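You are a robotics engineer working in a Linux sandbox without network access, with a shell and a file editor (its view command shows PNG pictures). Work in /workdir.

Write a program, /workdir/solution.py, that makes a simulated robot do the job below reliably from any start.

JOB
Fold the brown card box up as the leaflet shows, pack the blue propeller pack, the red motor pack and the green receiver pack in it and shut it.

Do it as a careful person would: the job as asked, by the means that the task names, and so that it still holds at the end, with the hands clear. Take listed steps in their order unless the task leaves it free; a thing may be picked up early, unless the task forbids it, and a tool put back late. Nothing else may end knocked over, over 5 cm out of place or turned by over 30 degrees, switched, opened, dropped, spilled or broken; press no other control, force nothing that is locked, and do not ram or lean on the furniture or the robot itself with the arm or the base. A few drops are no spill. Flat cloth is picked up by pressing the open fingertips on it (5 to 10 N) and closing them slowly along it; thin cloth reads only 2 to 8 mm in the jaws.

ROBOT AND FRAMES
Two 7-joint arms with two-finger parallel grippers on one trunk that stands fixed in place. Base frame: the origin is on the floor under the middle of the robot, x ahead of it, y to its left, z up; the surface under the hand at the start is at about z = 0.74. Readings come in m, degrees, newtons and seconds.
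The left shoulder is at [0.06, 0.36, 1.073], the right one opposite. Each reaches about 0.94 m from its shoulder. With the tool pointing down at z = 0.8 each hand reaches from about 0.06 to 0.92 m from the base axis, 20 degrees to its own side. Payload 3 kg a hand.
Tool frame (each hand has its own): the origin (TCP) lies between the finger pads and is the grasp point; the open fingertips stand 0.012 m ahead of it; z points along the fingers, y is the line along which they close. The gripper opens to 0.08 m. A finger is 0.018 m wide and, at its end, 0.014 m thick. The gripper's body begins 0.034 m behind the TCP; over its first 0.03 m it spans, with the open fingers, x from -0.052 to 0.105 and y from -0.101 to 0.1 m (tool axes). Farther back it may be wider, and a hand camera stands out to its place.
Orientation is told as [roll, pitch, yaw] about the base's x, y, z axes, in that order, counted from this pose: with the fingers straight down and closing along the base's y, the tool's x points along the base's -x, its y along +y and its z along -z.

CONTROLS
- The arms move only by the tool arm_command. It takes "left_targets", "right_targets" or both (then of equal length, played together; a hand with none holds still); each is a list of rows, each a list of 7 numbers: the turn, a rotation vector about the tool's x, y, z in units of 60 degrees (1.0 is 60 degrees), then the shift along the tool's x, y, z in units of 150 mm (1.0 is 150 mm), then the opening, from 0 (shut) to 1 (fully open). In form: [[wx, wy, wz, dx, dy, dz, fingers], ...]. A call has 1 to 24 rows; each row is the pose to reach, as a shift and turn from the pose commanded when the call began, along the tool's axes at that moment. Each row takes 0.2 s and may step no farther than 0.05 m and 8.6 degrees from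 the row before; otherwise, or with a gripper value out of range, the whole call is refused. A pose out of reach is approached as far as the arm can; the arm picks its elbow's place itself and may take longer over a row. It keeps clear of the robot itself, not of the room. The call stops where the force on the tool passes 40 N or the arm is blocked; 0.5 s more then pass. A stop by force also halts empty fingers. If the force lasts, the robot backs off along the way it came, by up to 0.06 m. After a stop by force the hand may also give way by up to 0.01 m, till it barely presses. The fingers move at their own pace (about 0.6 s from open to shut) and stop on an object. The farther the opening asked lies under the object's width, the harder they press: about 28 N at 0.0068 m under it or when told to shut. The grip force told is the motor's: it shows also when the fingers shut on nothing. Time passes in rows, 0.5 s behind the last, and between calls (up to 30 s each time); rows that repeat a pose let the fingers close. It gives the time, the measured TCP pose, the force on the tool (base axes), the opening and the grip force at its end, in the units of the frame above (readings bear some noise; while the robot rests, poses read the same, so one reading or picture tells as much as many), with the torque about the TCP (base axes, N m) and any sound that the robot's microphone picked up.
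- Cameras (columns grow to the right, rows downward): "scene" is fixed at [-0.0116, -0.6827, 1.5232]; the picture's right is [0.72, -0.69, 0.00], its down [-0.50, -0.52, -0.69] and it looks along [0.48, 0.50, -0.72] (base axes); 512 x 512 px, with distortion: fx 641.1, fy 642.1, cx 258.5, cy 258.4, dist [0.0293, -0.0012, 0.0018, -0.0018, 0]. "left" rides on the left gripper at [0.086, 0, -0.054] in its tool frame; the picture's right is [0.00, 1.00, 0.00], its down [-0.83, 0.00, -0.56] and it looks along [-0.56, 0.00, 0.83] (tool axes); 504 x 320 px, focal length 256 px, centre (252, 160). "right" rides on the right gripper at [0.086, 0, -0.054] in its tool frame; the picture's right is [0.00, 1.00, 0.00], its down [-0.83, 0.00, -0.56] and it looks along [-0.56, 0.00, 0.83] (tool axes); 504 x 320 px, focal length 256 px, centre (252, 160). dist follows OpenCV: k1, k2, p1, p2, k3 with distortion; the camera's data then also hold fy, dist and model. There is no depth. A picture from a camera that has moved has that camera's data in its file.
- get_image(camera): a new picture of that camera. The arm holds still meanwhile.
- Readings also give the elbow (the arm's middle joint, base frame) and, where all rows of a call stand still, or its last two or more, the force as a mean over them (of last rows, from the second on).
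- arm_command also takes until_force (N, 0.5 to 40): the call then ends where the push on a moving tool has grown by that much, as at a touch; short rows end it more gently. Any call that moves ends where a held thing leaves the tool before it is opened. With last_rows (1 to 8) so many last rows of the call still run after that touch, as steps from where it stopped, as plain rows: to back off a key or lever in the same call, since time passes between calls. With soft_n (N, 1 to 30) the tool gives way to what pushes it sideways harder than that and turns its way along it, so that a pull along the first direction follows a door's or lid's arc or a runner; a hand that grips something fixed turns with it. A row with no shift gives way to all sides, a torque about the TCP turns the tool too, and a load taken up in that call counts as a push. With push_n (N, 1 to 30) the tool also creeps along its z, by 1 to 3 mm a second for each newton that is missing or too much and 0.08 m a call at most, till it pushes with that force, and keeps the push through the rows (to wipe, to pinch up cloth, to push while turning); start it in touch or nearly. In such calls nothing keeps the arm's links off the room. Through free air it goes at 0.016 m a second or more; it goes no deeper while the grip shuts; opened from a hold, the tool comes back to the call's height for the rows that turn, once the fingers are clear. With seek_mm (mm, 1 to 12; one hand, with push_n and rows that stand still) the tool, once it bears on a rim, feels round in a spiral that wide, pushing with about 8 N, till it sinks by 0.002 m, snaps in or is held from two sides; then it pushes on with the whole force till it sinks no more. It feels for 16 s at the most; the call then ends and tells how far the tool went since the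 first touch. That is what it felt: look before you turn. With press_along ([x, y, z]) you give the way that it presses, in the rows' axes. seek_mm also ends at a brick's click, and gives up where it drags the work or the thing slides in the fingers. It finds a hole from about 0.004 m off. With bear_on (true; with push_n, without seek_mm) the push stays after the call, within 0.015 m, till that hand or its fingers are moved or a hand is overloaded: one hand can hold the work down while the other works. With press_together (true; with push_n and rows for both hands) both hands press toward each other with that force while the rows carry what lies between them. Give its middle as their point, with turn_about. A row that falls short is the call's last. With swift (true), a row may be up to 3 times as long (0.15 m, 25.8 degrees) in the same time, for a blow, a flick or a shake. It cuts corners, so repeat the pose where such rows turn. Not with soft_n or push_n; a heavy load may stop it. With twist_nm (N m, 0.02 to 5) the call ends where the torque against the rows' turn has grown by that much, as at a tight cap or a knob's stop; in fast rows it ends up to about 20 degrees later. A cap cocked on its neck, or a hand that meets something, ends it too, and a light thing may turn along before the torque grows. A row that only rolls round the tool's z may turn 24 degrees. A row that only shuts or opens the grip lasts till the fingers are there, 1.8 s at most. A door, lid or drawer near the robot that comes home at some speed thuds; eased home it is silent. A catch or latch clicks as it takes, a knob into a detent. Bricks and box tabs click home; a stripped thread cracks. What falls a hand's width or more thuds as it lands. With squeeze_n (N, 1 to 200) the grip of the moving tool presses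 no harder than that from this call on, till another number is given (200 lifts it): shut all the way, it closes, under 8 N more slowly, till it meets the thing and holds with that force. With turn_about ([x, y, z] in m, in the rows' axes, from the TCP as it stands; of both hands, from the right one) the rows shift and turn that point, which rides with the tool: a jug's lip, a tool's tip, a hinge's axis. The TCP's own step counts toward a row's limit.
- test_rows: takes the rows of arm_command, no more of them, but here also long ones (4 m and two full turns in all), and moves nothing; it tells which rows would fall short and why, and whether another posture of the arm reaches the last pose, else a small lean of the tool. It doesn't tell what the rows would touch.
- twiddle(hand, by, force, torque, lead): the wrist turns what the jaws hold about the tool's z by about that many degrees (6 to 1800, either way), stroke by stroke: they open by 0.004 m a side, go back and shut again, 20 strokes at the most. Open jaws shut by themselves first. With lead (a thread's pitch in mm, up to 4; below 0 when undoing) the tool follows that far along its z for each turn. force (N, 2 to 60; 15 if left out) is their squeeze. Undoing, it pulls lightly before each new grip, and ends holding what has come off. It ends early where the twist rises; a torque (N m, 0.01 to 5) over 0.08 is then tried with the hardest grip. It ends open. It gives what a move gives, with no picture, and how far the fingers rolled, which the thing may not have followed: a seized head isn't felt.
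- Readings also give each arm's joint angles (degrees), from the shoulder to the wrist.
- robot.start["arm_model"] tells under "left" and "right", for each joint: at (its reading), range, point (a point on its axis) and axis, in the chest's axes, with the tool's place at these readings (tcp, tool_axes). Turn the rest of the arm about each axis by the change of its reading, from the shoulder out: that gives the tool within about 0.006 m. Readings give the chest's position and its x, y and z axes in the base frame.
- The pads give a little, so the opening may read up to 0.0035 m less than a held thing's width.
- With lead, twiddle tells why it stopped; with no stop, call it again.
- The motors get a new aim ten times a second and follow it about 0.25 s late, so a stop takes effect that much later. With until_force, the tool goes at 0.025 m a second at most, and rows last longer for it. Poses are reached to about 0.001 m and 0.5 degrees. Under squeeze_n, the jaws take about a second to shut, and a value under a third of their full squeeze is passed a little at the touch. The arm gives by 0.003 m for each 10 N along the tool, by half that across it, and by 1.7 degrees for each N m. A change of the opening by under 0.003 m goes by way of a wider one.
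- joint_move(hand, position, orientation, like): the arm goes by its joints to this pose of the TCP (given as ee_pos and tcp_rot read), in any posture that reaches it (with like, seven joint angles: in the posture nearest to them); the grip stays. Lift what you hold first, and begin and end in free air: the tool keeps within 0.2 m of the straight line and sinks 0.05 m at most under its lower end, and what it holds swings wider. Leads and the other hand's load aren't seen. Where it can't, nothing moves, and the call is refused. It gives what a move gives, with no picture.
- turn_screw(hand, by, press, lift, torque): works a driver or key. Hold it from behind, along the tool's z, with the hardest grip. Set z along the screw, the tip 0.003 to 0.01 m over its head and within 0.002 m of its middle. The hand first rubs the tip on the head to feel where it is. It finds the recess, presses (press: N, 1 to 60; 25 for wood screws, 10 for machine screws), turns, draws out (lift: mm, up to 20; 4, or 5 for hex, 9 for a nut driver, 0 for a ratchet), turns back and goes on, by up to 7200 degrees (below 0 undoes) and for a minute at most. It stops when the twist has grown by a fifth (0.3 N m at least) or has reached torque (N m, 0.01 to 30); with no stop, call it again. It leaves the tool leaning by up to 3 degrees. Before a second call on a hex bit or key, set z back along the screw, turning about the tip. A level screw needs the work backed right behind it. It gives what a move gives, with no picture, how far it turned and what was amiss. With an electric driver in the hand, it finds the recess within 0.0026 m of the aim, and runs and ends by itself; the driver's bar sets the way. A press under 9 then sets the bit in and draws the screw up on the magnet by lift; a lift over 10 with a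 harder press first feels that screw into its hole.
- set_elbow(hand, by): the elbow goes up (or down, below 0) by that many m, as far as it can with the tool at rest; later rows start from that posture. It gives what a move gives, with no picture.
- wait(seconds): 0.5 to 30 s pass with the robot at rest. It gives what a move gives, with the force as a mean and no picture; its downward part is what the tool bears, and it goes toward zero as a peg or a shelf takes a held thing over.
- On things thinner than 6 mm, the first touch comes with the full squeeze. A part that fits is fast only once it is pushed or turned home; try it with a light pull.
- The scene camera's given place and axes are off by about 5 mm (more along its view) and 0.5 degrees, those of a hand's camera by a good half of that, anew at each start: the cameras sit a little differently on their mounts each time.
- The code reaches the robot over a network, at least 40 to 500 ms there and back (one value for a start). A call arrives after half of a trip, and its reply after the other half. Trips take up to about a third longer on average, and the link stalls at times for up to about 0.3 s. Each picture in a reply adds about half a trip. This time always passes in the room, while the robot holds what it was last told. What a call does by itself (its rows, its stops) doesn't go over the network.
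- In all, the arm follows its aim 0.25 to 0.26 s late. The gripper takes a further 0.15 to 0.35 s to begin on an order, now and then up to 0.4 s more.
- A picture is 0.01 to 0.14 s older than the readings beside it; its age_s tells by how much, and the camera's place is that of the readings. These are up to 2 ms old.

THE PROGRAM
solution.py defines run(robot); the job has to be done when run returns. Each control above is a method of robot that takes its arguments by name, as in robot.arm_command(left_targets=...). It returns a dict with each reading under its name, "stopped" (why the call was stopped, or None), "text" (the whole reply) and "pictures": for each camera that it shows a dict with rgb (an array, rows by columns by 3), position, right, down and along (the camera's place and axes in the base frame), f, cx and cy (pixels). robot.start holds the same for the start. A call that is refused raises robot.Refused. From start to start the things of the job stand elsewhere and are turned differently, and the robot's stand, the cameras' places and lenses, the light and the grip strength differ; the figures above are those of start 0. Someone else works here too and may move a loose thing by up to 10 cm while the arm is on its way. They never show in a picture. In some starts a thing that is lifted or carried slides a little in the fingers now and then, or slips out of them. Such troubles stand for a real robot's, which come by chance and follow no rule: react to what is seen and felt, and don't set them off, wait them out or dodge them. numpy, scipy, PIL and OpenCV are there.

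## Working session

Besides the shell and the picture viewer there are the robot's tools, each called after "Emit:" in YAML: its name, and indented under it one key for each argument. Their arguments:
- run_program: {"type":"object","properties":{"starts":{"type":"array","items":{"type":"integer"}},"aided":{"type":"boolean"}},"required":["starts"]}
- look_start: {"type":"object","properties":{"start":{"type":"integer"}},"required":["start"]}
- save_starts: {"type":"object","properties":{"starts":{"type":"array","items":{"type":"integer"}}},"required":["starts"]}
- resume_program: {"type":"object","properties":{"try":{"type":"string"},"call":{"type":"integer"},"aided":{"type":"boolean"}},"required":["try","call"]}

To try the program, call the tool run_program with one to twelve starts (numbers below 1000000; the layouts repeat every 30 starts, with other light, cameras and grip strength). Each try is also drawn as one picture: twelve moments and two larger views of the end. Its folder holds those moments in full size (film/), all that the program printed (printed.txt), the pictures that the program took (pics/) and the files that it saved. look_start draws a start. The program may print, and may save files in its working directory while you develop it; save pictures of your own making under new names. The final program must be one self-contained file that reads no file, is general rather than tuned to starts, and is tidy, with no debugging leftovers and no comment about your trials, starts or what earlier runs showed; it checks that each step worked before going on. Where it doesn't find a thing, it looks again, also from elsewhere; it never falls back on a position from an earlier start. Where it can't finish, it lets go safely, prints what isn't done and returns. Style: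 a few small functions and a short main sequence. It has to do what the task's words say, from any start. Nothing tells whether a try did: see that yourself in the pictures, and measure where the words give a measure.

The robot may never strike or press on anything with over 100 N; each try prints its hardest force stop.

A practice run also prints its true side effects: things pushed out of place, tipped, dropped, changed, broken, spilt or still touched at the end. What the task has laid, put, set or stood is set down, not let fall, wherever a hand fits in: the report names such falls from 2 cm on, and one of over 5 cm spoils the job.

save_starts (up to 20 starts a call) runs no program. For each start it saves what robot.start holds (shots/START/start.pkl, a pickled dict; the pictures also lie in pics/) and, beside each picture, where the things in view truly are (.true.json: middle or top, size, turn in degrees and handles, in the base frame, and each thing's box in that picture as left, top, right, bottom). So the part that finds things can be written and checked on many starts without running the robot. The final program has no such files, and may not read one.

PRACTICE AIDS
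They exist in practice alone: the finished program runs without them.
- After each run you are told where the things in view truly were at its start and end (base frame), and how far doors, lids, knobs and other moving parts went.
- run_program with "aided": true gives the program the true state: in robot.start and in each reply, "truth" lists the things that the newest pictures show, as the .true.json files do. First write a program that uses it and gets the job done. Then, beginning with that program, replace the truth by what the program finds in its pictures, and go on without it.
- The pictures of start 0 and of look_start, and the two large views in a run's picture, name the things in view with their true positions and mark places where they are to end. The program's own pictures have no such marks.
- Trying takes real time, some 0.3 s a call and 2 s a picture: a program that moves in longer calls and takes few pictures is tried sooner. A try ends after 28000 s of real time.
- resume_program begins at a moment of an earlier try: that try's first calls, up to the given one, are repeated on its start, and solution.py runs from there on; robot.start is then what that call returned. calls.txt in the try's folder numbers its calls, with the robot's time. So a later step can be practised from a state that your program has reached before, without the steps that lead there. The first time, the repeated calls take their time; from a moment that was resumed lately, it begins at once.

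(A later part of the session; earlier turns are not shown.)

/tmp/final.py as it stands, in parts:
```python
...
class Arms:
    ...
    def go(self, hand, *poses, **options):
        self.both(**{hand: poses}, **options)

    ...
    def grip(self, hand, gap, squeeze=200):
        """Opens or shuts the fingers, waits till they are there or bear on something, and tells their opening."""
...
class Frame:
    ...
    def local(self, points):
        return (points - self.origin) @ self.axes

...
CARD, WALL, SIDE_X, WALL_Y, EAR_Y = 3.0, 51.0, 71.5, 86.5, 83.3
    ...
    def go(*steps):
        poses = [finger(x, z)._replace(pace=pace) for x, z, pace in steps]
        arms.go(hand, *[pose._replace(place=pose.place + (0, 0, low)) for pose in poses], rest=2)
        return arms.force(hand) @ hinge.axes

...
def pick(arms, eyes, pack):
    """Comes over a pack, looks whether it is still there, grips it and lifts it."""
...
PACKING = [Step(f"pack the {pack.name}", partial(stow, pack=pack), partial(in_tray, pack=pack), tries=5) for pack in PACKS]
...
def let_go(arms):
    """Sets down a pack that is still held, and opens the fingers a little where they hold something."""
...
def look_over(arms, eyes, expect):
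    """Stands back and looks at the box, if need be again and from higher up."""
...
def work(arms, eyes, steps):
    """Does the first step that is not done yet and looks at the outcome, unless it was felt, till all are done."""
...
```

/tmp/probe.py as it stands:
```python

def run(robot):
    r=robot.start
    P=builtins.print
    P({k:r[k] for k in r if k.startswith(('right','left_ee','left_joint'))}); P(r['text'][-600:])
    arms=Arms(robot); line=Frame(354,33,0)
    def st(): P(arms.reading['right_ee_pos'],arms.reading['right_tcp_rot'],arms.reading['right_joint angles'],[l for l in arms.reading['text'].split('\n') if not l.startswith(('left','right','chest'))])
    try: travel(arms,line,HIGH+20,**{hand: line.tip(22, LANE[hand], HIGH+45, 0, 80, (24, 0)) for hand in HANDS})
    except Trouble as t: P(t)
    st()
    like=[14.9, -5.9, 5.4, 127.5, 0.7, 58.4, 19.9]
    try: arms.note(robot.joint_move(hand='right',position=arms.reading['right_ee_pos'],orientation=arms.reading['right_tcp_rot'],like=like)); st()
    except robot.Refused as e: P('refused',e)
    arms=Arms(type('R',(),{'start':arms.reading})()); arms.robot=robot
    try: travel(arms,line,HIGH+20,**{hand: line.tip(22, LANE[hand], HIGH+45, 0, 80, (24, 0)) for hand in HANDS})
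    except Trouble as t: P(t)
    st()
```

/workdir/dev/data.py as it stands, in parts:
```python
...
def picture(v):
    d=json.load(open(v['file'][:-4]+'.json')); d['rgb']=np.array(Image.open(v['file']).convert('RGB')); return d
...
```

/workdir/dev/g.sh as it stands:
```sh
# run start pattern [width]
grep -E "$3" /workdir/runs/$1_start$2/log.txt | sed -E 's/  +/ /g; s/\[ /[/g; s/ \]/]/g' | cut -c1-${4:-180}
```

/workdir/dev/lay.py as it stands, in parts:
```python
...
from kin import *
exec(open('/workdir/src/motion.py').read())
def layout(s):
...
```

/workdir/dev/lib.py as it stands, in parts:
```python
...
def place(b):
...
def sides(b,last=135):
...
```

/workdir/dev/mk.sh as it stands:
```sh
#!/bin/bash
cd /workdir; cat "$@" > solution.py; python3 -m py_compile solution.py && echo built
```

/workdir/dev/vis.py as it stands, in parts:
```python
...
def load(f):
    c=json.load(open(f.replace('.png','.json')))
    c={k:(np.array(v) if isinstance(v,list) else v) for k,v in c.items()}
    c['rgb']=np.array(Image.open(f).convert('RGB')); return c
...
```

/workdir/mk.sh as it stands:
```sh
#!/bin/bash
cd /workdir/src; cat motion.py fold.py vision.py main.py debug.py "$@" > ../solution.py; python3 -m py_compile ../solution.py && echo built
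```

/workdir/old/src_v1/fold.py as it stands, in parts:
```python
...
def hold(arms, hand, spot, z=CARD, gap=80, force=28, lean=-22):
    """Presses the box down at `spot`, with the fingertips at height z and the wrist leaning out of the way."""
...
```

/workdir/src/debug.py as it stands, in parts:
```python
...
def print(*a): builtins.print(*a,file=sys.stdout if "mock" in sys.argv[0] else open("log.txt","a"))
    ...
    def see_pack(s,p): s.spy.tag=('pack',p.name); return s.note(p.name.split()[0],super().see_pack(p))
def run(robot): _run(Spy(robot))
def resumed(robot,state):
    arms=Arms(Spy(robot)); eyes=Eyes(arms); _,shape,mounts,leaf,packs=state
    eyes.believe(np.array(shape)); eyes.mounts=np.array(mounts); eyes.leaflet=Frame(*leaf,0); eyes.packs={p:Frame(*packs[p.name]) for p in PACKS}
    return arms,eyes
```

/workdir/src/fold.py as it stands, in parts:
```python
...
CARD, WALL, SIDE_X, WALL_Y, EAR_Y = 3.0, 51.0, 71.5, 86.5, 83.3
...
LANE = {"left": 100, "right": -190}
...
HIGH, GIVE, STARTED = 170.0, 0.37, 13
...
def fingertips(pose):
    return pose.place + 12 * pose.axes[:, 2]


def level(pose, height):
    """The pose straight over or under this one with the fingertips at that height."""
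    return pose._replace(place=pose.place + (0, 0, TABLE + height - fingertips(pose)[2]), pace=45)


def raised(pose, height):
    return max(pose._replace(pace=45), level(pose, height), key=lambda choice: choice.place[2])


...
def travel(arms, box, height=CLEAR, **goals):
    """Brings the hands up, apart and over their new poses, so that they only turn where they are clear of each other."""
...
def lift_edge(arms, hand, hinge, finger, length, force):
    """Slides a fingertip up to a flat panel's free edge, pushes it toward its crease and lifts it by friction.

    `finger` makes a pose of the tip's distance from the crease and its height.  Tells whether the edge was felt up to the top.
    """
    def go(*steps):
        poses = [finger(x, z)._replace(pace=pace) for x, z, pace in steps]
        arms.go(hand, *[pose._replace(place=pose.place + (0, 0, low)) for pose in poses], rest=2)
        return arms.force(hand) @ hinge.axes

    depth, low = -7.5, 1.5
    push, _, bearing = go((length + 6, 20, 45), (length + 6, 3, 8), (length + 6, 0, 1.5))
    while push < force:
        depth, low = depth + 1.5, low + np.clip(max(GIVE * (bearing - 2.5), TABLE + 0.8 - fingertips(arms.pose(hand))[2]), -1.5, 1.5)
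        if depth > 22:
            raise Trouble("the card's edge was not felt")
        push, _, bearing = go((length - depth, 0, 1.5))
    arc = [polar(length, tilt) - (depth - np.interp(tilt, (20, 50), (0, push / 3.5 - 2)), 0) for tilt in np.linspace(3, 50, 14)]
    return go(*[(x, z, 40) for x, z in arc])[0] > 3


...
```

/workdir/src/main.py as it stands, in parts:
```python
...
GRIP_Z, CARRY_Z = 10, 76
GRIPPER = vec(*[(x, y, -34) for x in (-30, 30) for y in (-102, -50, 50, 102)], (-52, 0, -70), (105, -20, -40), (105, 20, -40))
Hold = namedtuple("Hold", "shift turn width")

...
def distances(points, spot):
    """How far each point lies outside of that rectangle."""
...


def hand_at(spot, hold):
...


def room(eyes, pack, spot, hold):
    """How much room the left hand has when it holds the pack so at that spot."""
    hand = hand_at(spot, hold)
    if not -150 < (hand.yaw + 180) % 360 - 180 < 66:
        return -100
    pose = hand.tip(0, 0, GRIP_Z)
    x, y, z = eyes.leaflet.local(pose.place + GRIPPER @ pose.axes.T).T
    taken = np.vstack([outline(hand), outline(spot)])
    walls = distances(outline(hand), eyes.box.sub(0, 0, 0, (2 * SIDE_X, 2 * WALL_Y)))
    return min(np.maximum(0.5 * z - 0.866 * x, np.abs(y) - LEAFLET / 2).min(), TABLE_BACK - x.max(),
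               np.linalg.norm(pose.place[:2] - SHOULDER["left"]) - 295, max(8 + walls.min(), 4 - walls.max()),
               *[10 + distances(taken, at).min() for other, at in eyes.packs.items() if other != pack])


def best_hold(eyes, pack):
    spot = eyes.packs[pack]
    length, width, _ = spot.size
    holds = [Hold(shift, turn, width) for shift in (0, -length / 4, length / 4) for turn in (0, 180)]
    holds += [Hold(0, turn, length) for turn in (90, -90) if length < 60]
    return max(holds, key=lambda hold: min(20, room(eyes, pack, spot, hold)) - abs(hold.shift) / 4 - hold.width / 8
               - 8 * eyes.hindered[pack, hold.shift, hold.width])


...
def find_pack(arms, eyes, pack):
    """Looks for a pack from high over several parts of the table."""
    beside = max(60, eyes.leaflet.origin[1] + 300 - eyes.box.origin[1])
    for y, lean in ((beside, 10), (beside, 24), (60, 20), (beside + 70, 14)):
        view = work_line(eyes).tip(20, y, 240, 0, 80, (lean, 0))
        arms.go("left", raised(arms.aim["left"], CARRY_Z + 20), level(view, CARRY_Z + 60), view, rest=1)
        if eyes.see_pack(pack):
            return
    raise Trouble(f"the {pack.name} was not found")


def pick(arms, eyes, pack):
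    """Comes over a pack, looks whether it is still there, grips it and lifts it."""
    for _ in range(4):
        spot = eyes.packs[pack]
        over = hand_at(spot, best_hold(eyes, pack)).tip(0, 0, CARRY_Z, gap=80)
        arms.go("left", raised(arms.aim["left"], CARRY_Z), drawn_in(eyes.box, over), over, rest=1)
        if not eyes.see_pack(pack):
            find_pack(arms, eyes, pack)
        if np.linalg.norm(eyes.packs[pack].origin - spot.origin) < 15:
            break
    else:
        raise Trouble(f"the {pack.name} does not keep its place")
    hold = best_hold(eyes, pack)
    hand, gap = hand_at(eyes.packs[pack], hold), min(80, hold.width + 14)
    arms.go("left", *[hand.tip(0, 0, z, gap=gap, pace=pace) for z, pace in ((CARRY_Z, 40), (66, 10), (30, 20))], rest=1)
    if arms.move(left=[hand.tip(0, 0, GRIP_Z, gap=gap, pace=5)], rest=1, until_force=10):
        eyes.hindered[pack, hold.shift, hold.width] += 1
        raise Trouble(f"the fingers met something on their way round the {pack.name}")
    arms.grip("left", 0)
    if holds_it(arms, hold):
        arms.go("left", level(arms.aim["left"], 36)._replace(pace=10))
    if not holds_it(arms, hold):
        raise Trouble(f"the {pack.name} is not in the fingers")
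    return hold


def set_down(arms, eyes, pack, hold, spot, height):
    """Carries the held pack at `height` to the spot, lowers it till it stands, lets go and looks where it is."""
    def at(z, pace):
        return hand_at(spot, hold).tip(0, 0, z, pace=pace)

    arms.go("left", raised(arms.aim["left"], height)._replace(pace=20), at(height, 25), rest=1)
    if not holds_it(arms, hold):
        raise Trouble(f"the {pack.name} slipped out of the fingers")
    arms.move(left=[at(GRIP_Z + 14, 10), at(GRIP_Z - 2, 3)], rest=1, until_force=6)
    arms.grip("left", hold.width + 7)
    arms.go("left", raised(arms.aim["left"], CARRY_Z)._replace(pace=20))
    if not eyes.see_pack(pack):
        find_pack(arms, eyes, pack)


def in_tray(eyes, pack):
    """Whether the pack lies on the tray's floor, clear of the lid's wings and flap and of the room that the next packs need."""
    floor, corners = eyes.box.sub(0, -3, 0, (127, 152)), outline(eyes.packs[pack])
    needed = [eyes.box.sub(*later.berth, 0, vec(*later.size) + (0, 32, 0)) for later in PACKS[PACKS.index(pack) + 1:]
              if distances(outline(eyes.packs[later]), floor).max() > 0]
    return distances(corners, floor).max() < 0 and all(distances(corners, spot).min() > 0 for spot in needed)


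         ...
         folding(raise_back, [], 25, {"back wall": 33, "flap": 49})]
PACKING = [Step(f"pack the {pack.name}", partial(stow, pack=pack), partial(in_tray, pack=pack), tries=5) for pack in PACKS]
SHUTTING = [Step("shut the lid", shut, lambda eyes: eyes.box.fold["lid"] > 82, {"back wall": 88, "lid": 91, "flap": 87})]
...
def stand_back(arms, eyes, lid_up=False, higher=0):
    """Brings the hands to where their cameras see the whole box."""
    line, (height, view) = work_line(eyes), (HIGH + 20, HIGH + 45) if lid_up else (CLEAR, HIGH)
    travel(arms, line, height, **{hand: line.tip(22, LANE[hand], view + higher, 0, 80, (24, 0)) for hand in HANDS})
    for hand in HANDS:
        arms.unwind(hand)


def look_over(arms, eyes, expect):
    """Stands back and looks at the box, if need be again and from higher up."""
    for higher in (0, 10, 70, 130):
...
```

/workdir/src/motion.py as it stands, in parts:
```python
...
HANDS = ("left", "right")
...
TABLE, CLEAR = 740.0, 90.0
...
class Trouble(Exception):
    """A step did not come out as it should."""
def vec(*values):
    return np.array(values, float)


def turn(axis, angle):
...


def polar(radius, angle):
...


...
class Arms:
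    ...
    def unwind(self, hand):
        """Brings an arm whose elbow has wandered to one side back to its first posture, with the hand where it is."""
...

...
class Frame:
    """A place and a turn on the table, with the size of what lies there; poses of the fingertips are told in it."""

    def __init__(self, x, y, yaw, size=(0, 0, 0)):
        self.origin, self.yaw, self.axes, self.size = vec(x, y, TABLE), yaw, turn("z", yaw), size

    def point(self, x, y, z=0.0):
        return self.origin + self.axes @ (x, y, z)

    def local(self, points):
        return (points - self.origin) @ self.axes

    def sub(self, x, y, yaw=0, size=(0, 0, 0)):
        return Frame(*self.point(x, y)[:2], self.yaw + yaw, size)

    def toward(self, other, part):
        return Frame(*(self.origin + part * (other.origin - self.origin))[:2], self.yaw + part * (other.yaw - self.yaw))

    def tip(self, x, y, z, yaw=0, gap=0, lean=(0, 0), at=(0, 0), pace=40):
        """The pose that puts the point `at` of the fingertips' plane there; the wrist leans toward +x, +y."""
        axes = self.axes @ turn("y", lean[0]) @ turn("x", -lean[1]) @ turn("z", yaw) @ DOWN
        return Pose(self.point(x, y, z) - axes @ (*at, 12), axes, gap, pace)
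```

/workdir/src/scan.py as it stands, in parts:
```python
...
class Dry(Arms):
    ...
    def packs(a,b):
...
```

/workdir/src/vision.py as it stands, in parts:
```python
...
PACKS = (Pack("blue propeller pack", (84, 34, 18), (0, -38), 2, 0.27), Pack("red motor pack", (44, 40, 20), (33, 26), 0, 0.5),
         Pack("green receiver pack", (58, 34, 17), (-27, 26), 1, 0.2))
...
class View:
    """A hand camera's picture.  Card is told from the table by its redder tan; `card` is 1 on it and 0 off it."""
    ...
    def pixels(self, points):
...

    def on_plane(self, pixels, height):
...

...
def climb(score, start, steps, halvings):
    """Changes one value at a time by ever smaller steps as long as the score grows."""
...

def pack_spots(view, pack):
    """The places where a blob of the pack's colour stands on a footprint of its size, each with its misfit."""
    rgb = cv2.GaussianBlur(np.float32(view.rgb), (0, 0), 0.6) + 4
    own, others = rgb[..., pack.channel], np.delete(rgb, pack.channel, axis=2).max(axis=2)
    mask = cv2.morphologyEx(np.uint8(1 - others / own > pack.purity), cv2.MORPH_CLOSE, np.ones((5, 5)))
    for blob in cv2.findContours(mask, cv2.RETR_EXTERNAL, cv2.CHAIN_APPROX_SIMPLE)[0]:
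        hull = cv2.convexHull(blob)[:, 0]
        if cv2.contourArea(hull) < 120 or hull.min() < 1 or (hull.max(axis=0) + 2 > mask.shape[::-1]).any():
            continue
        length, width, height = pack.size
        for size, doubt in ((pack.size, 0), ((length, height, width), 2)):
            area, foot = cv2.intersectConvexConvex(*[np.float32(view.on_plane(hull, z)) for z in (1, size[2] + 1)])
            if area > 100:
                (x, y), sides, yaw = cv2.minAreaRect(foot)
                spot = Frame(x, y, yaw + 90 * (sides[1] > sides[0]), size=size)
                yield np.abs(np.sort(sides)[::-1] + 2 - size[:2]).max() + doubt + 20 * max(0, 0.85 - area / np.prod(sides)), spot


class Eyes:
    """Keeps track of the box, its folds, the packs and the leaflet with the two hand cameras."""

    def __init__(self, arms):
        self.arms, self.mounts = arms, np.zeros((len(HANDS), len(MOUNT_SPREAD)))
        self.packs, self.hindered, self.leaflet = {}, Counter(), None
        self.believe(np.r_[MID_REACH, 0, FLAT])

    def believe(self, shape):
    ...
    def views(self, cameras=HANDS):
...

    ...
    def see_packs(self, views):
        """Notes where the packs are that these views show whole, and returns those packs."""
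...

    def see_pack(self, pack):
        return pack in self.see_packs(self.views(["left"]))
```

```bash
cd /workdir; python3 - <<'E'
def sub(path, pairs):
    s=open(path).read()
    for a,b in pairs:
        assert s.count(a)==1,(path,a,s.count(a))
        s=s.replace(a,b)
    open(path,'w').write(s)

sub('src/motion.py',[
('''    """A place and a turn on the table, with the size of what lies there; poses of the fingertips are told in it."""

    def __init__(self, x, y, yaw, size=(0, 0, 0)):
        self.origin, self.yaw, self.axes, self.size = vec(x, y, TABLE), yaw, turn("z", yaw), size
''','''    """A place and a turn on the table, with the size and slope of what lies there; poses of the fingertips are told in it."""

    def __init__(self, x, y, yaw, size=(0, 0, 0), slope=0):
        self.origin, self.yaw, self.axes, self.size, self.slope = vec(x, y, TABLE), yaw, turn("z", yaw), size, slope
''')])

sub('src/fold.py',[
('''    depth, low = -7.5, 1.5
''','''    skim = 1.5 if hinge.axes[0, 0] < -0.5 else 0.8  # from the robot's side the fingertip has to pass over the table's edge
    depth, low = -7.5, skim + 0.7
'''),
('TABLE + 0.8 - fingertips','TABLE + skim - fingertips')])

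sub('src/vision.py',[
('''def pack_spots(view, pack):
    """The places where a blob of the pack's colour stands on a footprint of its size, each with its misfit."""
''','''def patches(view, pack):
    """The outlines of the patches of the pack's colour that lie wholly in the picture."""
'''),
('''    for blob in cv2.findContours(mask, cv2.RETR_EXTERNAL, cv2.CHAIN_APPROX_SIMPLE)[0]:
        hull = cv2.convexHull(blob)[:, 0]
        if cv2.contourArea(hull) < 120 or hull.min() < 1 or (hull.max(axis=0) + 2 > mask.shape[::-1]).any():
            continue
        length, width, height = pack.size
        for size, doubt in ((pack.size, 0), ((length, height, width), 2)):
            area, foot = cv2.intersectConvexConvex(*[np.float32(view.on_plane(hull, z)) for z in (1, size[2] + 1)])
            if area > 100:
                (x, y), sides, yaw = cv2.minAreaRect(foot)
                spot = Frame(x, y, yaw + 90 * (sides[1] > sides[0]), size=size)
                yield np.abs(np.sort(sides)[::-1] + 2 - size[:2]).max() + doubt + 20 * max(0, 0.85 - area / np.prod(sides)), spot
''','''    hulls = [cv2.convexHull(blob)[:, 0] for blob in cv2.findContours(mask, cv2.RETR_EXTERNAL, cv2.CHAIN_APPROX_SIMPLE)[0]]
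    return [np.float32(hull) for hull in hulls if cv2.contourArea(hull) >= 120 and hull.min() > 0 and (hull + 1 < mask.shape[::-1]).all()]


def pack_spots(view, pack):
    """The places where a patch of the pack's colour stands on a footprint of its size, each with its misfit."""
    length, width, height = pack.size
    for hull, (size, doubt) in product(patches(view, pack), ((pack.size, 0), ((length, height, width), 2))):
        area, foot = cv2.intersectConvexConvex(*[np.float32(view.on_plane(hull, z)) for z in (1, size[2] + 1)])
        if area > 100:
            (x, y), sides, yaw = cv2.minAreaRect(foot)
            spot = Frame(x, y, yaw + 90 * (sides[1] > sides[0]), size=size)
            yield np.abs(np.sort(sides)[::-1] + 2 - size[:2]).max() + doubt + 20 * max(0, 0.85 - area / np.prod(sides)), spot


def block(pack, pose):
    """The pack's corners, for a pose told as its middle and three angles."""
    return pose[:3] + vec(*product((-0.5, 0.5), repeat=3)) * pack.size @ turn("xyz", pose[3:]).T


def fit_block(views, pack):
    """The pose in which the pack best covers the patches of its colour in several views, if it does cover them."""
    def overlaps(pose):
        for view, hulls in shown:
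            own = cv2.convexHull(np.float32(view.pixels(block(pack, pose))))
            yield max(2 * cv2.intersectConvexConvex(own, hull)[0] / (cv2.contourArea(own) + cv2.contourArea(hull)) for hull in hulls)

    def score(pose):
        return sum(overlaps(pose))

    shown = [(view, hulls) for view in views if (hulls := patches(view, pack))]
    if len(shown) < 2:
        return None
    start = max((vec(*view.on_plane(hull, 30).mean(axis=0), TABLE + 30, 0, 0, 0) for view, hulls in shown for hull in hulls), key=score)
    pose = max((climb(score, start + (0, 0, 0, roll, 40, yaw), vec(8, 8, 8, 16, 16, 16), 5) for roll in (0, 90) for yaw in range(0, 360, 45)), key=score)
    return pose if sorted(overlaps(pose))[-2] > 0.8 else None


def leaning_spot(pack, pose):
    """The spot of a pack in any pose: its y lies along the pack's most level edge, and its x runs uphill."""
    axes, corners = turn("xyz", pose[3:]), block(pack, pose)
    across = np.argmin(np.abs(axes[2]) + (0.1 + (pack.size[0] > 60), 0, 0.2))
    along = axes[:, int(across == 0)]
    uphill = np.cross(axes[:, across], (0, 0, 1))
    uphill *= np.copysign(1, along[2] * (uphill @ along))
    size = np.ptp(corners @ uphill), pack.size[across], corners[:, 2].max() - TABLE
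    return Frame(*pose[:2], np.degrees(np.arctan2(uphill[1], uphill[0])), size, np.degrees(np.arcsin(abs(along[2]))))
'''),
('''    def see_pack(self, pack):
        return pack in self.see_packs(self.views(["left"]))
''','''    def see_pack(self, pack):
        self.recent = [*self.recent[-3:], *self.views(["left"])]
        return pack in self.see_packs(self.recent[-1:])

    def see_leaning(self, pack):
        """Makes out, from the last four looks for it, a pack that does not lie flat."""
        if (pose := fit_block(self.recent, pack)) is not None:
            self.packs[pack] = leaning_spot(pack, pose)
        return pose is not None
'''),
('self.packs, self.hindered, self.leaflet = {}, Counter(), None','self.packs, self.hindered, self.recent, self.leaflet = {}, Counter(), [], None')])

sub('src/main.py',[
('Hold = namedtuple("Hold", "shift turn width")','Hold = namedtuple("Hold", "shift turn width rise lean", defaults=[0])'),
('    pose = hand.tip(0, 0, GRIP_Z)\n','    pose = hand.tip(0, 0, GRIP_Z + hold.rise)\n'),
('max(8 + walls.min(), 4 - walls.max()),','max(8 + walls.min(), 4 - walls.max(), 4 * (GRIP_Z + hold.rise - WALL)),'),
('''    length, width, _ = spot.size
    holds = [Hold(shift, turn, width) for shift in (0, -length / 4, length / 4) for turn in (0, 180)]
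    holds += [Hold(0, turn, length) for turn in (90, -90) if length < 60]
''','''    length, width, top = spot.size
    rises = {part: np.clip(top - 22 - (0.4 - part) * polar(pack.size[0], spot.slope)[1], max(0, top - 48), top - 25).clip(0) for part in (0, -0.25, 0.25)}
    holds = [Hold(part * length, turn, width, rise, polar(min(spot.slope, 20), turn)[0]) for part, rise in rises.items() for turn in (0, 180)]
    holds += [Hold(0, turn, length, rises[0]) for turn in (90, -90) if length < 60 and spot.slope < 10]
'''),
('''            return
    raise Trouble(f"the {pack.name} was not found")
''','''            return
    if not eyes.see_leaning(pack):
        raise Trouble(f"the {pack.name} was not found")
'''),
('.tip(0, 0, CARRY_Z, gap=80)\n','.tip(0, 0, max(CARRY_Z, spot.size[2] + 20), gap=80)\n'),
('''hand.tip(0, 0, z, gap=gap, pace=pace) for z, pace''','''hand.tip(0, 0, z + hold.rise, gap=gap, pace=pace) for z, pace'''),
('hand.tip(0, 0, GRIP_Z, gap=gap, pace=5)','hand.tip(0, 0, GRIP_Z + hold.rise, gap=gap, pace=5)'),
('level(arms.aim["left"], 36)','level(arms.aim["left"], 36 + hold.rise)'),
('return hand_at(spot, hold).tip(0, 0, z, pace=pace)','return hand_at(spot, hold).tip(0, 0, z, lean=(hold.lean, 0), pace=pace)'),
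('raised(arms.aim["left"], height)._replace(pace=20), at(height, 25)','raised(arms.aim["left"], height + hold.rise)._replace(pace=20), at(height + hold.rise, 25)'),
('at(GRIP_Z + 14, 10)','at(GRIP_Z + 14 + hold.rise, 10)'),
('''    return distances(corners, floor).max() < 0 and all(''','''    flat = eyes.packs[pack].slope < 10 and eyes.packs[pack].size[2] < 45
    return flat and distances(corners, floor).max() < 0 and all('''),
('partial(in_tray, pack=pack), tries=5)','partial(in_tray, pack=pack), tries=7)'),
('''    travel(arms, line, height, **{hand: line.tip(22, LANE[hand], view + higher, 0, 80, (24, 0)) for hand in HANDS})
    for hand in HANDS:
        arms.unwind(hand)
''','''    try:
        travel(arms, line, height, **{hand: line.tip(22, LANE[hand], view + higher, 0, 80, (24, 0)) for hand in HANDS})
    finally:
        for hand in HANDS:
            if fingertips(arms.pose(hand))[2] > TABLE + HIGH - 20:
                arms.unwind(hand)
''')])
E
cat > dev/lean.py <<'E'
import sys,glob,json,time,numpy as np
from PIL import Image
exec(''.join(open('/workdir/src/'+f).read() for f in('motion.py','fold.py','vision.py','main.py')))
np.set_printoptions(precision=1,suppress=True)
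d='/workdir/runs/116_start220'
st=eval(open(d+'/state.txt').readlines()[-1]); mounts=np.array(st[2])
fs=sorted(glob.glob(d+'/pics/*_left.png'))
def V(f):
    j=json.load(open(f[:-4]+'.json')); j['rgb']=np.array(Image.open(f).convert('RGB')); return View('left',j,mounts[0])
for k in (0,6,12):
    sel=fs[-5-k:-1-k]; vs=[V(f) for f in sel]; print([v.place.round() for v in vs])
    t=time.time(); p=fit_block(vs,PACKS[0]); s=leaning_spot(PACKS[0],p); print(p,time.time()-t,s.yaw,s.size,s.slope)
im=[]
for v in vs:
    a=v.rgb.copy(); cv2.polylines(a,[np.int32(cv2.convexHull(np.float32(v.pixels(block(PACKS[0],p))))*16)],True,(255,255,0),1,shift=4); im.append(a)
Image.fromarray(np.vstack([np.hstack(im[:2]),np.hstack(im[2:])])).save('/tmp/m.png')
for l in open(d+'/views.jsonl'): last=json.loads(l)
print([t for t in last['truth'] if 'blue' in t['name']])
E
python3 dev/lean.py
```

```text
[array([ 296.,   99., 1064.]), array([ 319.,   99., 1081.]), array([ 315.,   78., 1081.]), array([ 303.,  170., 1067.])]
[405.1  40.6 776.  -37.   34.  138. ] 0.7931149005889893 -19.150314347778068 (np.float64(65.68177520936615), 34, np.float64(73.92675506788339)) 34.0
[array([ 296.,   99., 1064.]), array([ 318.,  102., 1082.]), array([ 313.,   76., 1076.]), array([ 302.,  169., 1071.])]
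[403.3  42.4 780.  -23.   42.  137. ] 0.728337287902832 -27.143911182603016 (np.float64(69.50609808274015), 34, np.float64(79.19638811202776)) 42.0
[array([ 294.,   97., 1063.]), array([ 322.,   99., 1082.]), array([ 312.,   78., 1074.]), array([ 302.,  170., 1070.])]
[403.6  41.4 778.  142.  142.  317. ] 0.7568409442901611 -17.312098370118044 (np.float64(63.2426261710479), 34, np.float64(77.69394416722207)) 38.0
[{'name': 'blue propeller pack', 'centre': [0.403, 0.043, 0.782], 'size': [0.084, 0.034, 0.018], 'yaw': -42.0, 'tilt': 46, 'foot_top_z': [0.743, 0.82]}]
```

View /tmp/m.png

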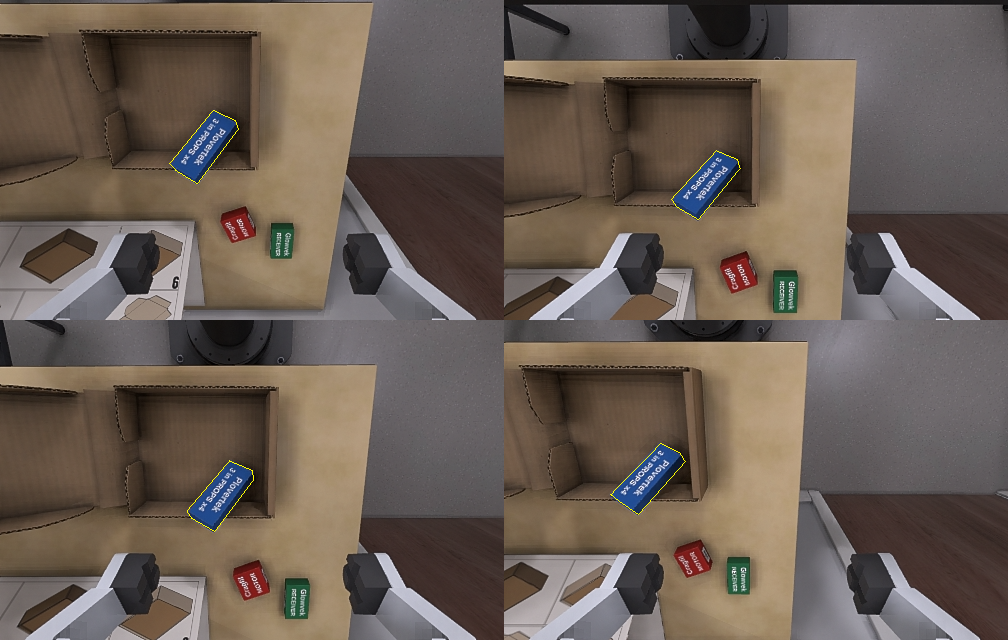

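```bash
cd /workdir; python3 - <<'E'
s=open('src/vision.py').read()
a=s.index('def leaning_spot'); b=s.index('class Eyes')
s=s[:a]+'''def leaning_spot(pack, pose):
    """The spot of a pack in any pose, with its x running uphill; of a nearly square pack the steeper edge counts as the length."""
    axes, corners = [axis * np.copysign(1, axis[2]) for axis in turn("xyz", pose[3:]).T], block(pack, pose)
    long = int(pack.size[0] < 1.2 * pack.size[1] and axes[1][2] > axes[0][2])
    spot = Frame(*pose[:2], np.degrees(np.arctan2(*(4 * axes[long] - axes[long][2] * axes[2])[1::-1])))
    size = np.ptp(spot.local(corners)[:, 0]), pack.size[1 - long], corners[:, 2].max() - TABLE
    return Frame(*pose[:2], spot.yaw, size, np.degrees(np.arcsin(axes[long][2].clip(0, 1))))


'''+s[b:]
open('src/vision.py','w').write(s)
s=open('src/debug.py').read()
s=s.replace('''def run(robot): _run''','''    def see_leaning(s,p):
        ok=super().see_leaning(p); f=s.packs[p]; t=s.spy.truth[p.name]
        print('LEAN',ok,s.box.local(f.origin)[:2],round(f.yaw),np.array(f.size),round(f.slope),'true',s.box.local(1000*vec(*t['centre'])),t['yaw'],t['tilt'],t['foot_top_z']); return ok
def run(robot): _run''')
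open('src/debug.py','w').write(s)
E
python3 dev/lean.py | grep -v array
cat > dev/drop.py <<'E'

def run(robot):
    arms,eyes=resumed(robot,STATE); spy=arms.robot; rng=np.random.default_rng(SEED)
    def true(p):
        t=spy.truth[p.name]; return f"{eyes.box.local(1000*vec(*t['centre']))} yaw{t['yaw']} tilt{t['tilt']} top{round(1000*t['foot_top_z'][1]-740)}"
    for i,n in enumerate(COUNTS):
        pack=PACKS[i]
        for k in range(n):
            try:
                arms.go("right", eyes.box.tip(40, -350, HIGH + 45, 0, 80, (24, -10)))
                hold=pick(arms,eyes,pack)
                d=rng.uniform(-22,14); x,y=[(SIDE_X+d,rng.uniform(0,80)),(rng.uniform(-50,60),EAR_Y+d)][rng.integers(2)]
                spot=eyes.box.sub(x,y,rng.uniform(-60,25)-hold.turn)
                arms.go('left',raised(arms.aim['left'],CARRY_Z),hand_at(spot,hold).tip(0,0,CARRY_Z),rest=1)
                arms.grip('left',hold.width+8); look_over(arms,eyes,{})
                print('DROP',pack.name,round(x),round(y),true(pack))
                work(arms,eyes,PACKING[:i+1]); print('RESULT ok',true(pack))
            except Trouble as t:
                print('RESULT FAIL',t,true(pack)); let_go(arms); look_over(arms,eyes,{})
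                if 'could not' in str(t): return
        work(arms,eyes,PACKING[:i+1])
E
mkdrop(){ (echo "STATE=$(grep '^(294,' runs/116_start220/state.txt)"; echo "SEED,COUNTS=$1,$2"; cat dev/drop.py) > /tmp/probe.py; ./mk.sh /tmp/probe.py; }; declare -f mkdrop > dev/mkdrop.sh; mkdrop 1 "(5,4,4)"
```

```text
[405.1  40.6 776.  -37.   34.  138. ] 0.7440900802612305 -36.608668443457944 (np.float64(87.1921164357996), 34, np.float64(73.92675506788339)) 34.0
[403.3  42.4 780.  -23.   42.  137. ] 0.7530593872070312 -38.583004419286986 (np.float64(80.28693411480083), 34, np.float64(79.19638811202776)) 42.0
[403.6  41.4 778.  142.  142.  317. ] 0.7491707801818848 -36.73158083125712 (np.float64(85.57251569915917), 34, np.float64(77.69394416722207)) 38.0
[{'name': 'blue propeller pack', 'centre': [0.403, 0.043, 0.782], 'size': [0.084, 0.034, 0.018], 'yaw': -42.0, 'tilt': 46, 'foot_top_z': [0.743, 0.82]}]
built
```

Emit:
resume_program:
  try: "116_start220"
  call: 294
  aided: true

```text
start 220: the program ran to its end; ended at 835 s after 132 calls; force stops 18, the hardest at 57 N; side effects: none; picture: runs/119_start220/film.png
truly, at the start (base frame, m): brown card box middle [0.391, -0.208, 0.741], turned -174.0 degrees; blue propeller pack middle [0.362, 0.103, 0.749], turned 23.0 degrees; brown card box inside top [0.392, -0.209, 0.743], turned -174.0 degrees; red motor pack middle [0.542, 0.076, 0.75], turned -159.0 degrees; green receiver pack middle [0.574, 0.143, 0.748], turned 0.0 degrees; box leaflet middle [0.635, -0.201, 0.873], turned -90.0 degrees; brown card box left side middle [0.488, -0.197, 0.741], turned to -0.0 degrees (shut 90.0, open 0.0); brown card box left back ear middle [0.5, -0.308, 0.741], turned to 0.0 degrees (shut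 90.0, open 0.0); brown card box back wall middle [0.404, -0.319, 0.741], turned to -0.0 degrees (shut 90.0, open 0.0); brown card box left front ear middle [0.475, -0.085, 0.741], turned to -0.0 degrees (shut 90.0, open 0.0); brown card box front wall middle [0.379, -0.096, 0.741], turned to -0.0 degrees (shut 90.0, open 0.0); brown card box right side middle [0.295, -0.218, 0.741], turned to -0.0 degrees (shut 90.0, open 0.0); brown card box right back ear middle [0.307, -0.329, 0.741], turned to 0.0 degrees (shut 90.0, open 0.0); brown card box left lid wing middle [0.502, -0.419, 0.741], turned to 0.0 degrees (shut 90.0, open 0.0); brown card box wall top middle [0.376, -0.067, 0.741], turned to -0.0 degrees (shut 90.0, open 0.0); brown card box lid middle [0.415, -0.426, 0.741], turned to 0.0 degrees (shut 90.0, open 0.0)
truly, at the end (base frame, m): brown card box middle [0.356, 0.035, 0.741], turned -180.0 degrees; blue propeller pack middle [0.345, 0.084, 0.752], turned 8.0 degrees; brown card box inside top [0.356, 0.033, 0.743], turned -180.0 degrees; red motor pack middle [0.542, 0.076, 0.75], turned -159.0 degrees; green receiver pack middle [0.574, 0.143, 0.748], turned 0.0 degrees; brown card box lid flap middle [0.357, -0.249, 0.857], turned to 48.4 degrees (shut 90.0, open 0.0); brown card box left lid wing middle [0.424, -0.165, 0.82], turned to 89.1 degrees (shut 90.0, open 0.0); brown card box lid middle [0.356, -0.171, 0.801], turned to -1.8 degrees (shut 90.0, open 0.0); brown card box right lid wing middle [0.289, -0.165, 0.82], turned to 89.5 degrees (shut 90.0, open 0.0); brown card box wall top middle [0.356, 0.118, 0.792], turned to 94.0 degrees (shut 90.0, open 0.0); brown card box left front ear middle [0.398, 0.118, 0.767], turned to 89.6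 degrees (shut 90.0, open 0.0); brown card box front wall middle [0.356, 0.121, 0.767], turned to 89.5 degrees (shut 90.0, open 0.0); brown card box inner wall middle [0.356, 0.114, 0.767], turned to 85.2 degrees (shut 90.0, open 0.0); brown card box right front ear middle [0.313, 0.118, 0.767], turned to 89.6 degrees (shut 90.0, open 0.0); brown card box left back ear middle [0.399, -0.049, 0.767], turned to 89.6 degrees (shut 90.0, open 0.0); brown card box left side middle [0.428, 0.035, 0.767], turned to 89.7 degrees (shut 90.0, open 0.0)
truly, parts that move: brown card box left side turns from 90 (shut) to 0 (open) degrees: -0 at the start, -0 to 125.9 on the way, 89.7 at the end; brown card box left back ear turns from 90 (shut) to 0 (open) degrees: 0 at the start, 0 to 167.6 on the way, 89.6 at the end; brown card box back wall turns from 90 (shut) to 0 (open) degrees: -0 at the start, -0.4 to 31.8 on the way, 27.8 at the end; brown card box left front ear turns from 90 (shut) to 0 (open) degrees: -0 at the start, -0 to 168 on the way, 89.6 at the end; brown card box front wall turns from 90 (shut) to 0 (open) degrees: -0 at the start, -0.4 to 90.5 on the way, 89.5 at the end; brown card box right side turns from 90 (shut) to 0 (open) degrees: -0 at the start, -0 to 130.9 on the way, 89.7 at the end; brown card box right back ear turns from 90 (shut) to 0 (open) degrees: 0 at the start, 0 to 166.2 on the way, 87.9 at the end; brown card box left lid wing turns from 90 (shut) to 0 (open) degrees: 0 at the start, 0 to 172 on the way, 89.1 at the end
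```

```bash
cd /workdir; bash dev/g.sh 119 220 "." 400 | sed -E 's/ (fs|FW|ns|fw|wt|iw|nw|f|bw|l|nbe|fbe)=-?[0-9]+//g; s/; the commanded.*//; s/ R\[1[0-9 ]*\] G\[[0-9 ]*\]//; s/err \[[^]]*\]//' | grep -v "let_go\|stow:" | cut -c1-200 | head -75
```

```text
[1] run:1299 R[39.5 -350.6 216.1] g79.9/0 F[0 0 0] b[-1 0 0]-0 
[2] pick:960 L[134.4 122.4 74.5] g79.9/0 F[-1 1 0] b[-1 0 0]-0 
SEE[3] blue True [355.4 17.4 -0.7]  FW106/90 B[134 122]
[4] pick:969 L[134.1 122.6 30.1] g47.8/0 F[0 0 0] b[-1 0 0]-0 
[5] pick:970 L[134.9 122.4 11.1] g47.8/0 F[1 -1 0] b[-1 0 0]-0 
[6] grip:142 L[134.9 122.5 11.] g32.7/27 F[0 0 0] b[-1 0 0]-0 
[7] pick:975 L[134.7 121.7 36.6] g32.7/27 F[0 0 0] b[-1 0 0]-0 
[8] run:1303 L[-33.3 80.3 77.4] g0.0/21 F[0 0 0] b[-1 0 0]-0 
[9] grip:142 L[-33.1 80.2 77.5] g41.6/0 F[0 0 0] b[-1 0 0]-0 
[10] travel:215 L[17.6 98.7 214.6] g79.7/0 F[0 1 -1] R[20.7 -190.6 215.7] g79.9/0 F[-1 0 0] b[-1 0 0]-0 
SEE[12] box True 0.93 [355.4 17.5 -0.7]  FW106/90 B[20 122]T
DROP blue propeller pack -34 80 [19. 122.8 17.] yaw-7.0 tilt90 top34
[14] pick:960 L[21. 121.6 75.1] g79.7/0 F[0 -1 0] b[-1 -1 0]-0 
SEE[15] blue True [355.4 17.5 -0.7]  FW106/90 B[19 122]T
[16] pick:969 L[17.9 121.3 38.6] g31.5/0 F[1 1 0] b[-1 -1 0]-0 
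[17] pick:970 L[17.8 122.3 18.8] g31.5/0 F[-1 1 -1] b[-1 -8 0]-0 
[18] grip:142 L[17.8 122.3 18.7] g16.9/27 F[0 0 0] b[-1 -8 0]-0 
[19] pick:975 L[18.4 122.3 44.8] g16.9/27 F[0 0 -1] b[-1 -8 0]-0 
[20] set_down:986 L[-0.6 -39.3 84.5] g16.9/27 F[-1 0 0] b[-1 -8 0]-0 
[21] set_down:989 L[-0.6 -37.5 22.] g16.9/27 F[0 2 0] b[-1 -8 0]-0 ["stopped in row 12 (left hand): the force on the tool changed by as much as was asked
[22] set_down:989 b[-1 -8 0]-0 
[23] grip:142 L[-0.9 -38.3 21.7] g25.3/0 F[0 0 0] b[-1 -8 0]-0 
[24] set_down:991 L[-0.1 -38. 77.5] g25.3/0 F[1 -1 0] b[-1 -8 0]-0 
SEE[25] blue True [355.4 17.5 -0.7]  FW106/90 B[3 -39]T
[26] travel:215 L[19.4 99.6 216.] g79.9/0 F[1 0 0] R[18.7 -189.5 213.7] g79.9/0 F[0 0 0] b[-1 -8 0]-0 
SEE[28] box True 0.88 [355.1 10.7 -1.]  FW106/90 B[2 -33]T
RESULT ok [0.4 -31.7 20.] yaw-1.0 tilt90 top37
[29] run:1299 R[42.3 -350.9 218.4] g79.9/0 F[0 0 0] b[-1 -1 0]-0 
[30] pick:960 L[0.1 -33.1 75.7] g79.9/0 F[0 0 0] b[-1 -1 0]-0 
SEE[31] blue True [355.1 10.7 -1.]  FW106/90 B[3 -32]T
[32] pick:969 L[4. -30.9 38.] g32.3/0 F[0 -1 0] b[-1 -1 0]-0 
[33] pick:970 L[1.9 -32.7 19.9] g32.3/0 F[0 0 -1] b[-1 -1 0]-0 
[34] grip:142 L[1.8 -32.7 19.8] g17.3/27 F[0 0 0] b[-1 -1 0]-0 
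[35] pick:975 L[2.3 -33.2 46.4] g17.3/27 F[1 -1 0] b[-1 -1 0]-0 
[36] run:1303 L[-5.8 77.7 75.9] g17.3/27 F[1 0 0] b[-1 -1 0]-0 
[37] grip:142 L[-5.2 77.7 75.8] g26.5/0 F[0 0 0] b[-1 -1 0]-0 
[38] travel:215 L[16.6 100.1 215.5] g80.1/0 F[-1 1 0] R[22.6 -188.4 214.1] g79.9/0 F[0 -1 -1] b[-1 -1 0]-0 
SEE[40] box True 0.89 [355.1 10.4 -0.9]  FW106/90 B[-11 48]
DROP blue propeller pack -5 77 [-11.9 49.4 12.] yaw8.0 tilt0 top21
[42] pick:960 L[-10.4 46.5 76.7] g80.1/0 F[0 -1 0] b[-1 0 0]-0 
SEE[43] blue True [355.1 10.4 -0.9]  FW106/90 B[-10 50]
[44] pick:969 L[-11.1 51. 54.2] g47.9/0 F[0 0 2] b[-1 0 0]-0 ['stopped in row 4 (left hand): the force on the tool passed its limit at 40 N (the readings are from after the stop)
[45] pick:969 b[-1 0 0]-0 
[46] pick:969 L[-9.8 49.4 53.1] g52.1/0 F[0 -1 5] R[40.7 -350.4 214.8] g79.9/0 F[0 1 0] b[0 1 0]-0 ['stopped in row 5 (left hand): the force on the tool passed its limit at 41 N (the readings are from
[47] pick:969 lF[-1 0 6] b[0 1 0]-0 
[48] pick:969 L[-9.6 49.1 52.1] g63.9/0 F[-1 -1 4] R[39.8 -350.2 215.1] g79.9/0 F[0 0 0] b[-1 8 0]-0 ['stopped in row 7 (left hand): the force on the tool passed its limit at 43 N (the readings are fr
[49] pick:969 lF[-1 1 7] b[0 2 0]-0 
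While trying to pack the blue propeller pack: a move was stopped: stopped in row 7 (left hand): the force on the tool passed its limit at 43 N (the readings are from after the stop)
[52] travel:215 L[18.5 101.5 213.1] g79.8/0 F[0 0 0] R[23.7 -188.6 213.4] g79.9/0 F[0 1 -1] b[0 3 0]-0 
SEE[54] box True 0.91 [356.4 13.7 -0.8]  FW106/89 wt85/91 iw95/88 B[-11 48]
[56] pick:960 L[-9.8 48.4 78.2] g79.8/0 F[0 0 0] b[-1 -1 0]-0 
SEE[57] blue True [356.4 13.7 -0.8]  FW106/89 wt85/91 iw95/88 B[-10 50]
[58] pick:969 L[-9.3 47.2 52.9] g51.8/0 F[0 0 5] b[0 0 0]-0 ['stopped in row 5 (left hand): the force on the tool passed its limit at 50 N (the readings are from after the stop)
[59] pick:969 lF[1 0 6] b[0 0 0]-0 
While trying to pack the blue propeller pack: a move was stopped: stopped in row 5 (left hand): the force on the tool passed its limit at 50 N (the readings are from after the stop)
[62] travel:215 L[15.6 100.9 213.2] g80.2/0 F[-1 0 0] R[18.9 -190.6 213.7] g79.9/0 F[0 0 0] b[0 0 0]-0 
SEE[64] box True 0.9 [357. 15.1 -0.8]  FW106/90 wt85/93 iw95/87 B[-11 48]
[66] pick:960 L[-13.1 49.8 78.8] g80.2/0 F[0 -1 0] b[-1 -1 0]-0 
SEE[67] blue True [357. 15.1 -0.8]  FW106/90 wt85/93 iw95/87 B[-10 50]
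[68] pick:969 L[-7.6 48.9 54.3] g52.2/0 F[0 0 0] b[-1 0 0]-0 ['stopped in row 5 (left hand): the force on the tool passed its limit at 53 N (the readings are from after the stop)
[69] pick:969 lF[-1 1 7] b[-1 -1 0]-0 
While trying to pack the blue propeller pack: a move was stopped: stopped in row 5 (left hand): the force on the tool passed its limit at 53 N (the readings are from after the stop)
[72] travel:215 L[15.7 102.5 212.9] g80.2/0 F[0 0 0] R[19. -189. 213.1] g79.9/0 F[0 0 1] b[-1 0 0]-0 
SEE[74] box True 0.87 [357.2 16.5 -0.7]  FW106/90 wt85/94 iw95/85 B[-11 48]
[76] pick:960 L[-12. 47.2 74.] g80.2/0 F[0 0 0] b[-1 -1 0]-0 
SEE[77] blue True [357.2 16.5 -0.7]  FW106/90 wt85/94 iw95/85 B[-10 50]
[78] pick:969 L[-9.2 50.2 54.1] g48.1/0 F[-1 1 4] b[-1 -1 0]-0 ['stopped in row 5 (left hand): the force on the tool passed its limit at 40 N (the readings are from after the stop)
[79] pick:969 b[-1 -1 0]-0 
[80] pick:969 L[-8.3 47.8 52.5] g52.3/1 F[0 -1 5] R[40.2 -349. 215.1] g79.9/0 F[0 0 0] b[-1 0 0]-0 ['stopped in row 7 (left hand): the force on the tool passed its limit at 45 N (the readings are from
[81] pick:969 lF[-1 0 6] b[-1 0 0]-0 
[82] pick:969 L[-7.5 47. 52.3] g52.2/0 F[1 -3 6] R[39.6 -350.1 215.5] g79.9/0 F[0 0 0] b[-1 1 0]-0 t1 ['stopped in row 6 (left hand): the force on the tool passed its limit at 43 N (the readings are f
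[83] pick:969 lF[0 -1 7] b[-1 2 0]-0 
While trying to pack the blue propeller pack: a move was stopped: stopped in row 6 (left hand): the force on the tool passed its limit at 43 N (the readings are from after the stop)
[86] travel:215 L[13.7 103.1 213.] g79.5/0 F[0 0 0] R[20.6 -189.7 214.2] g79.9/0 F[0 1 1] b[-2 8 0]1 
SEE[88] box True 0.87 [356.4 24.8 -0.4]  FW106/90 wt85/94 iw95/85 B[-11 48]
```

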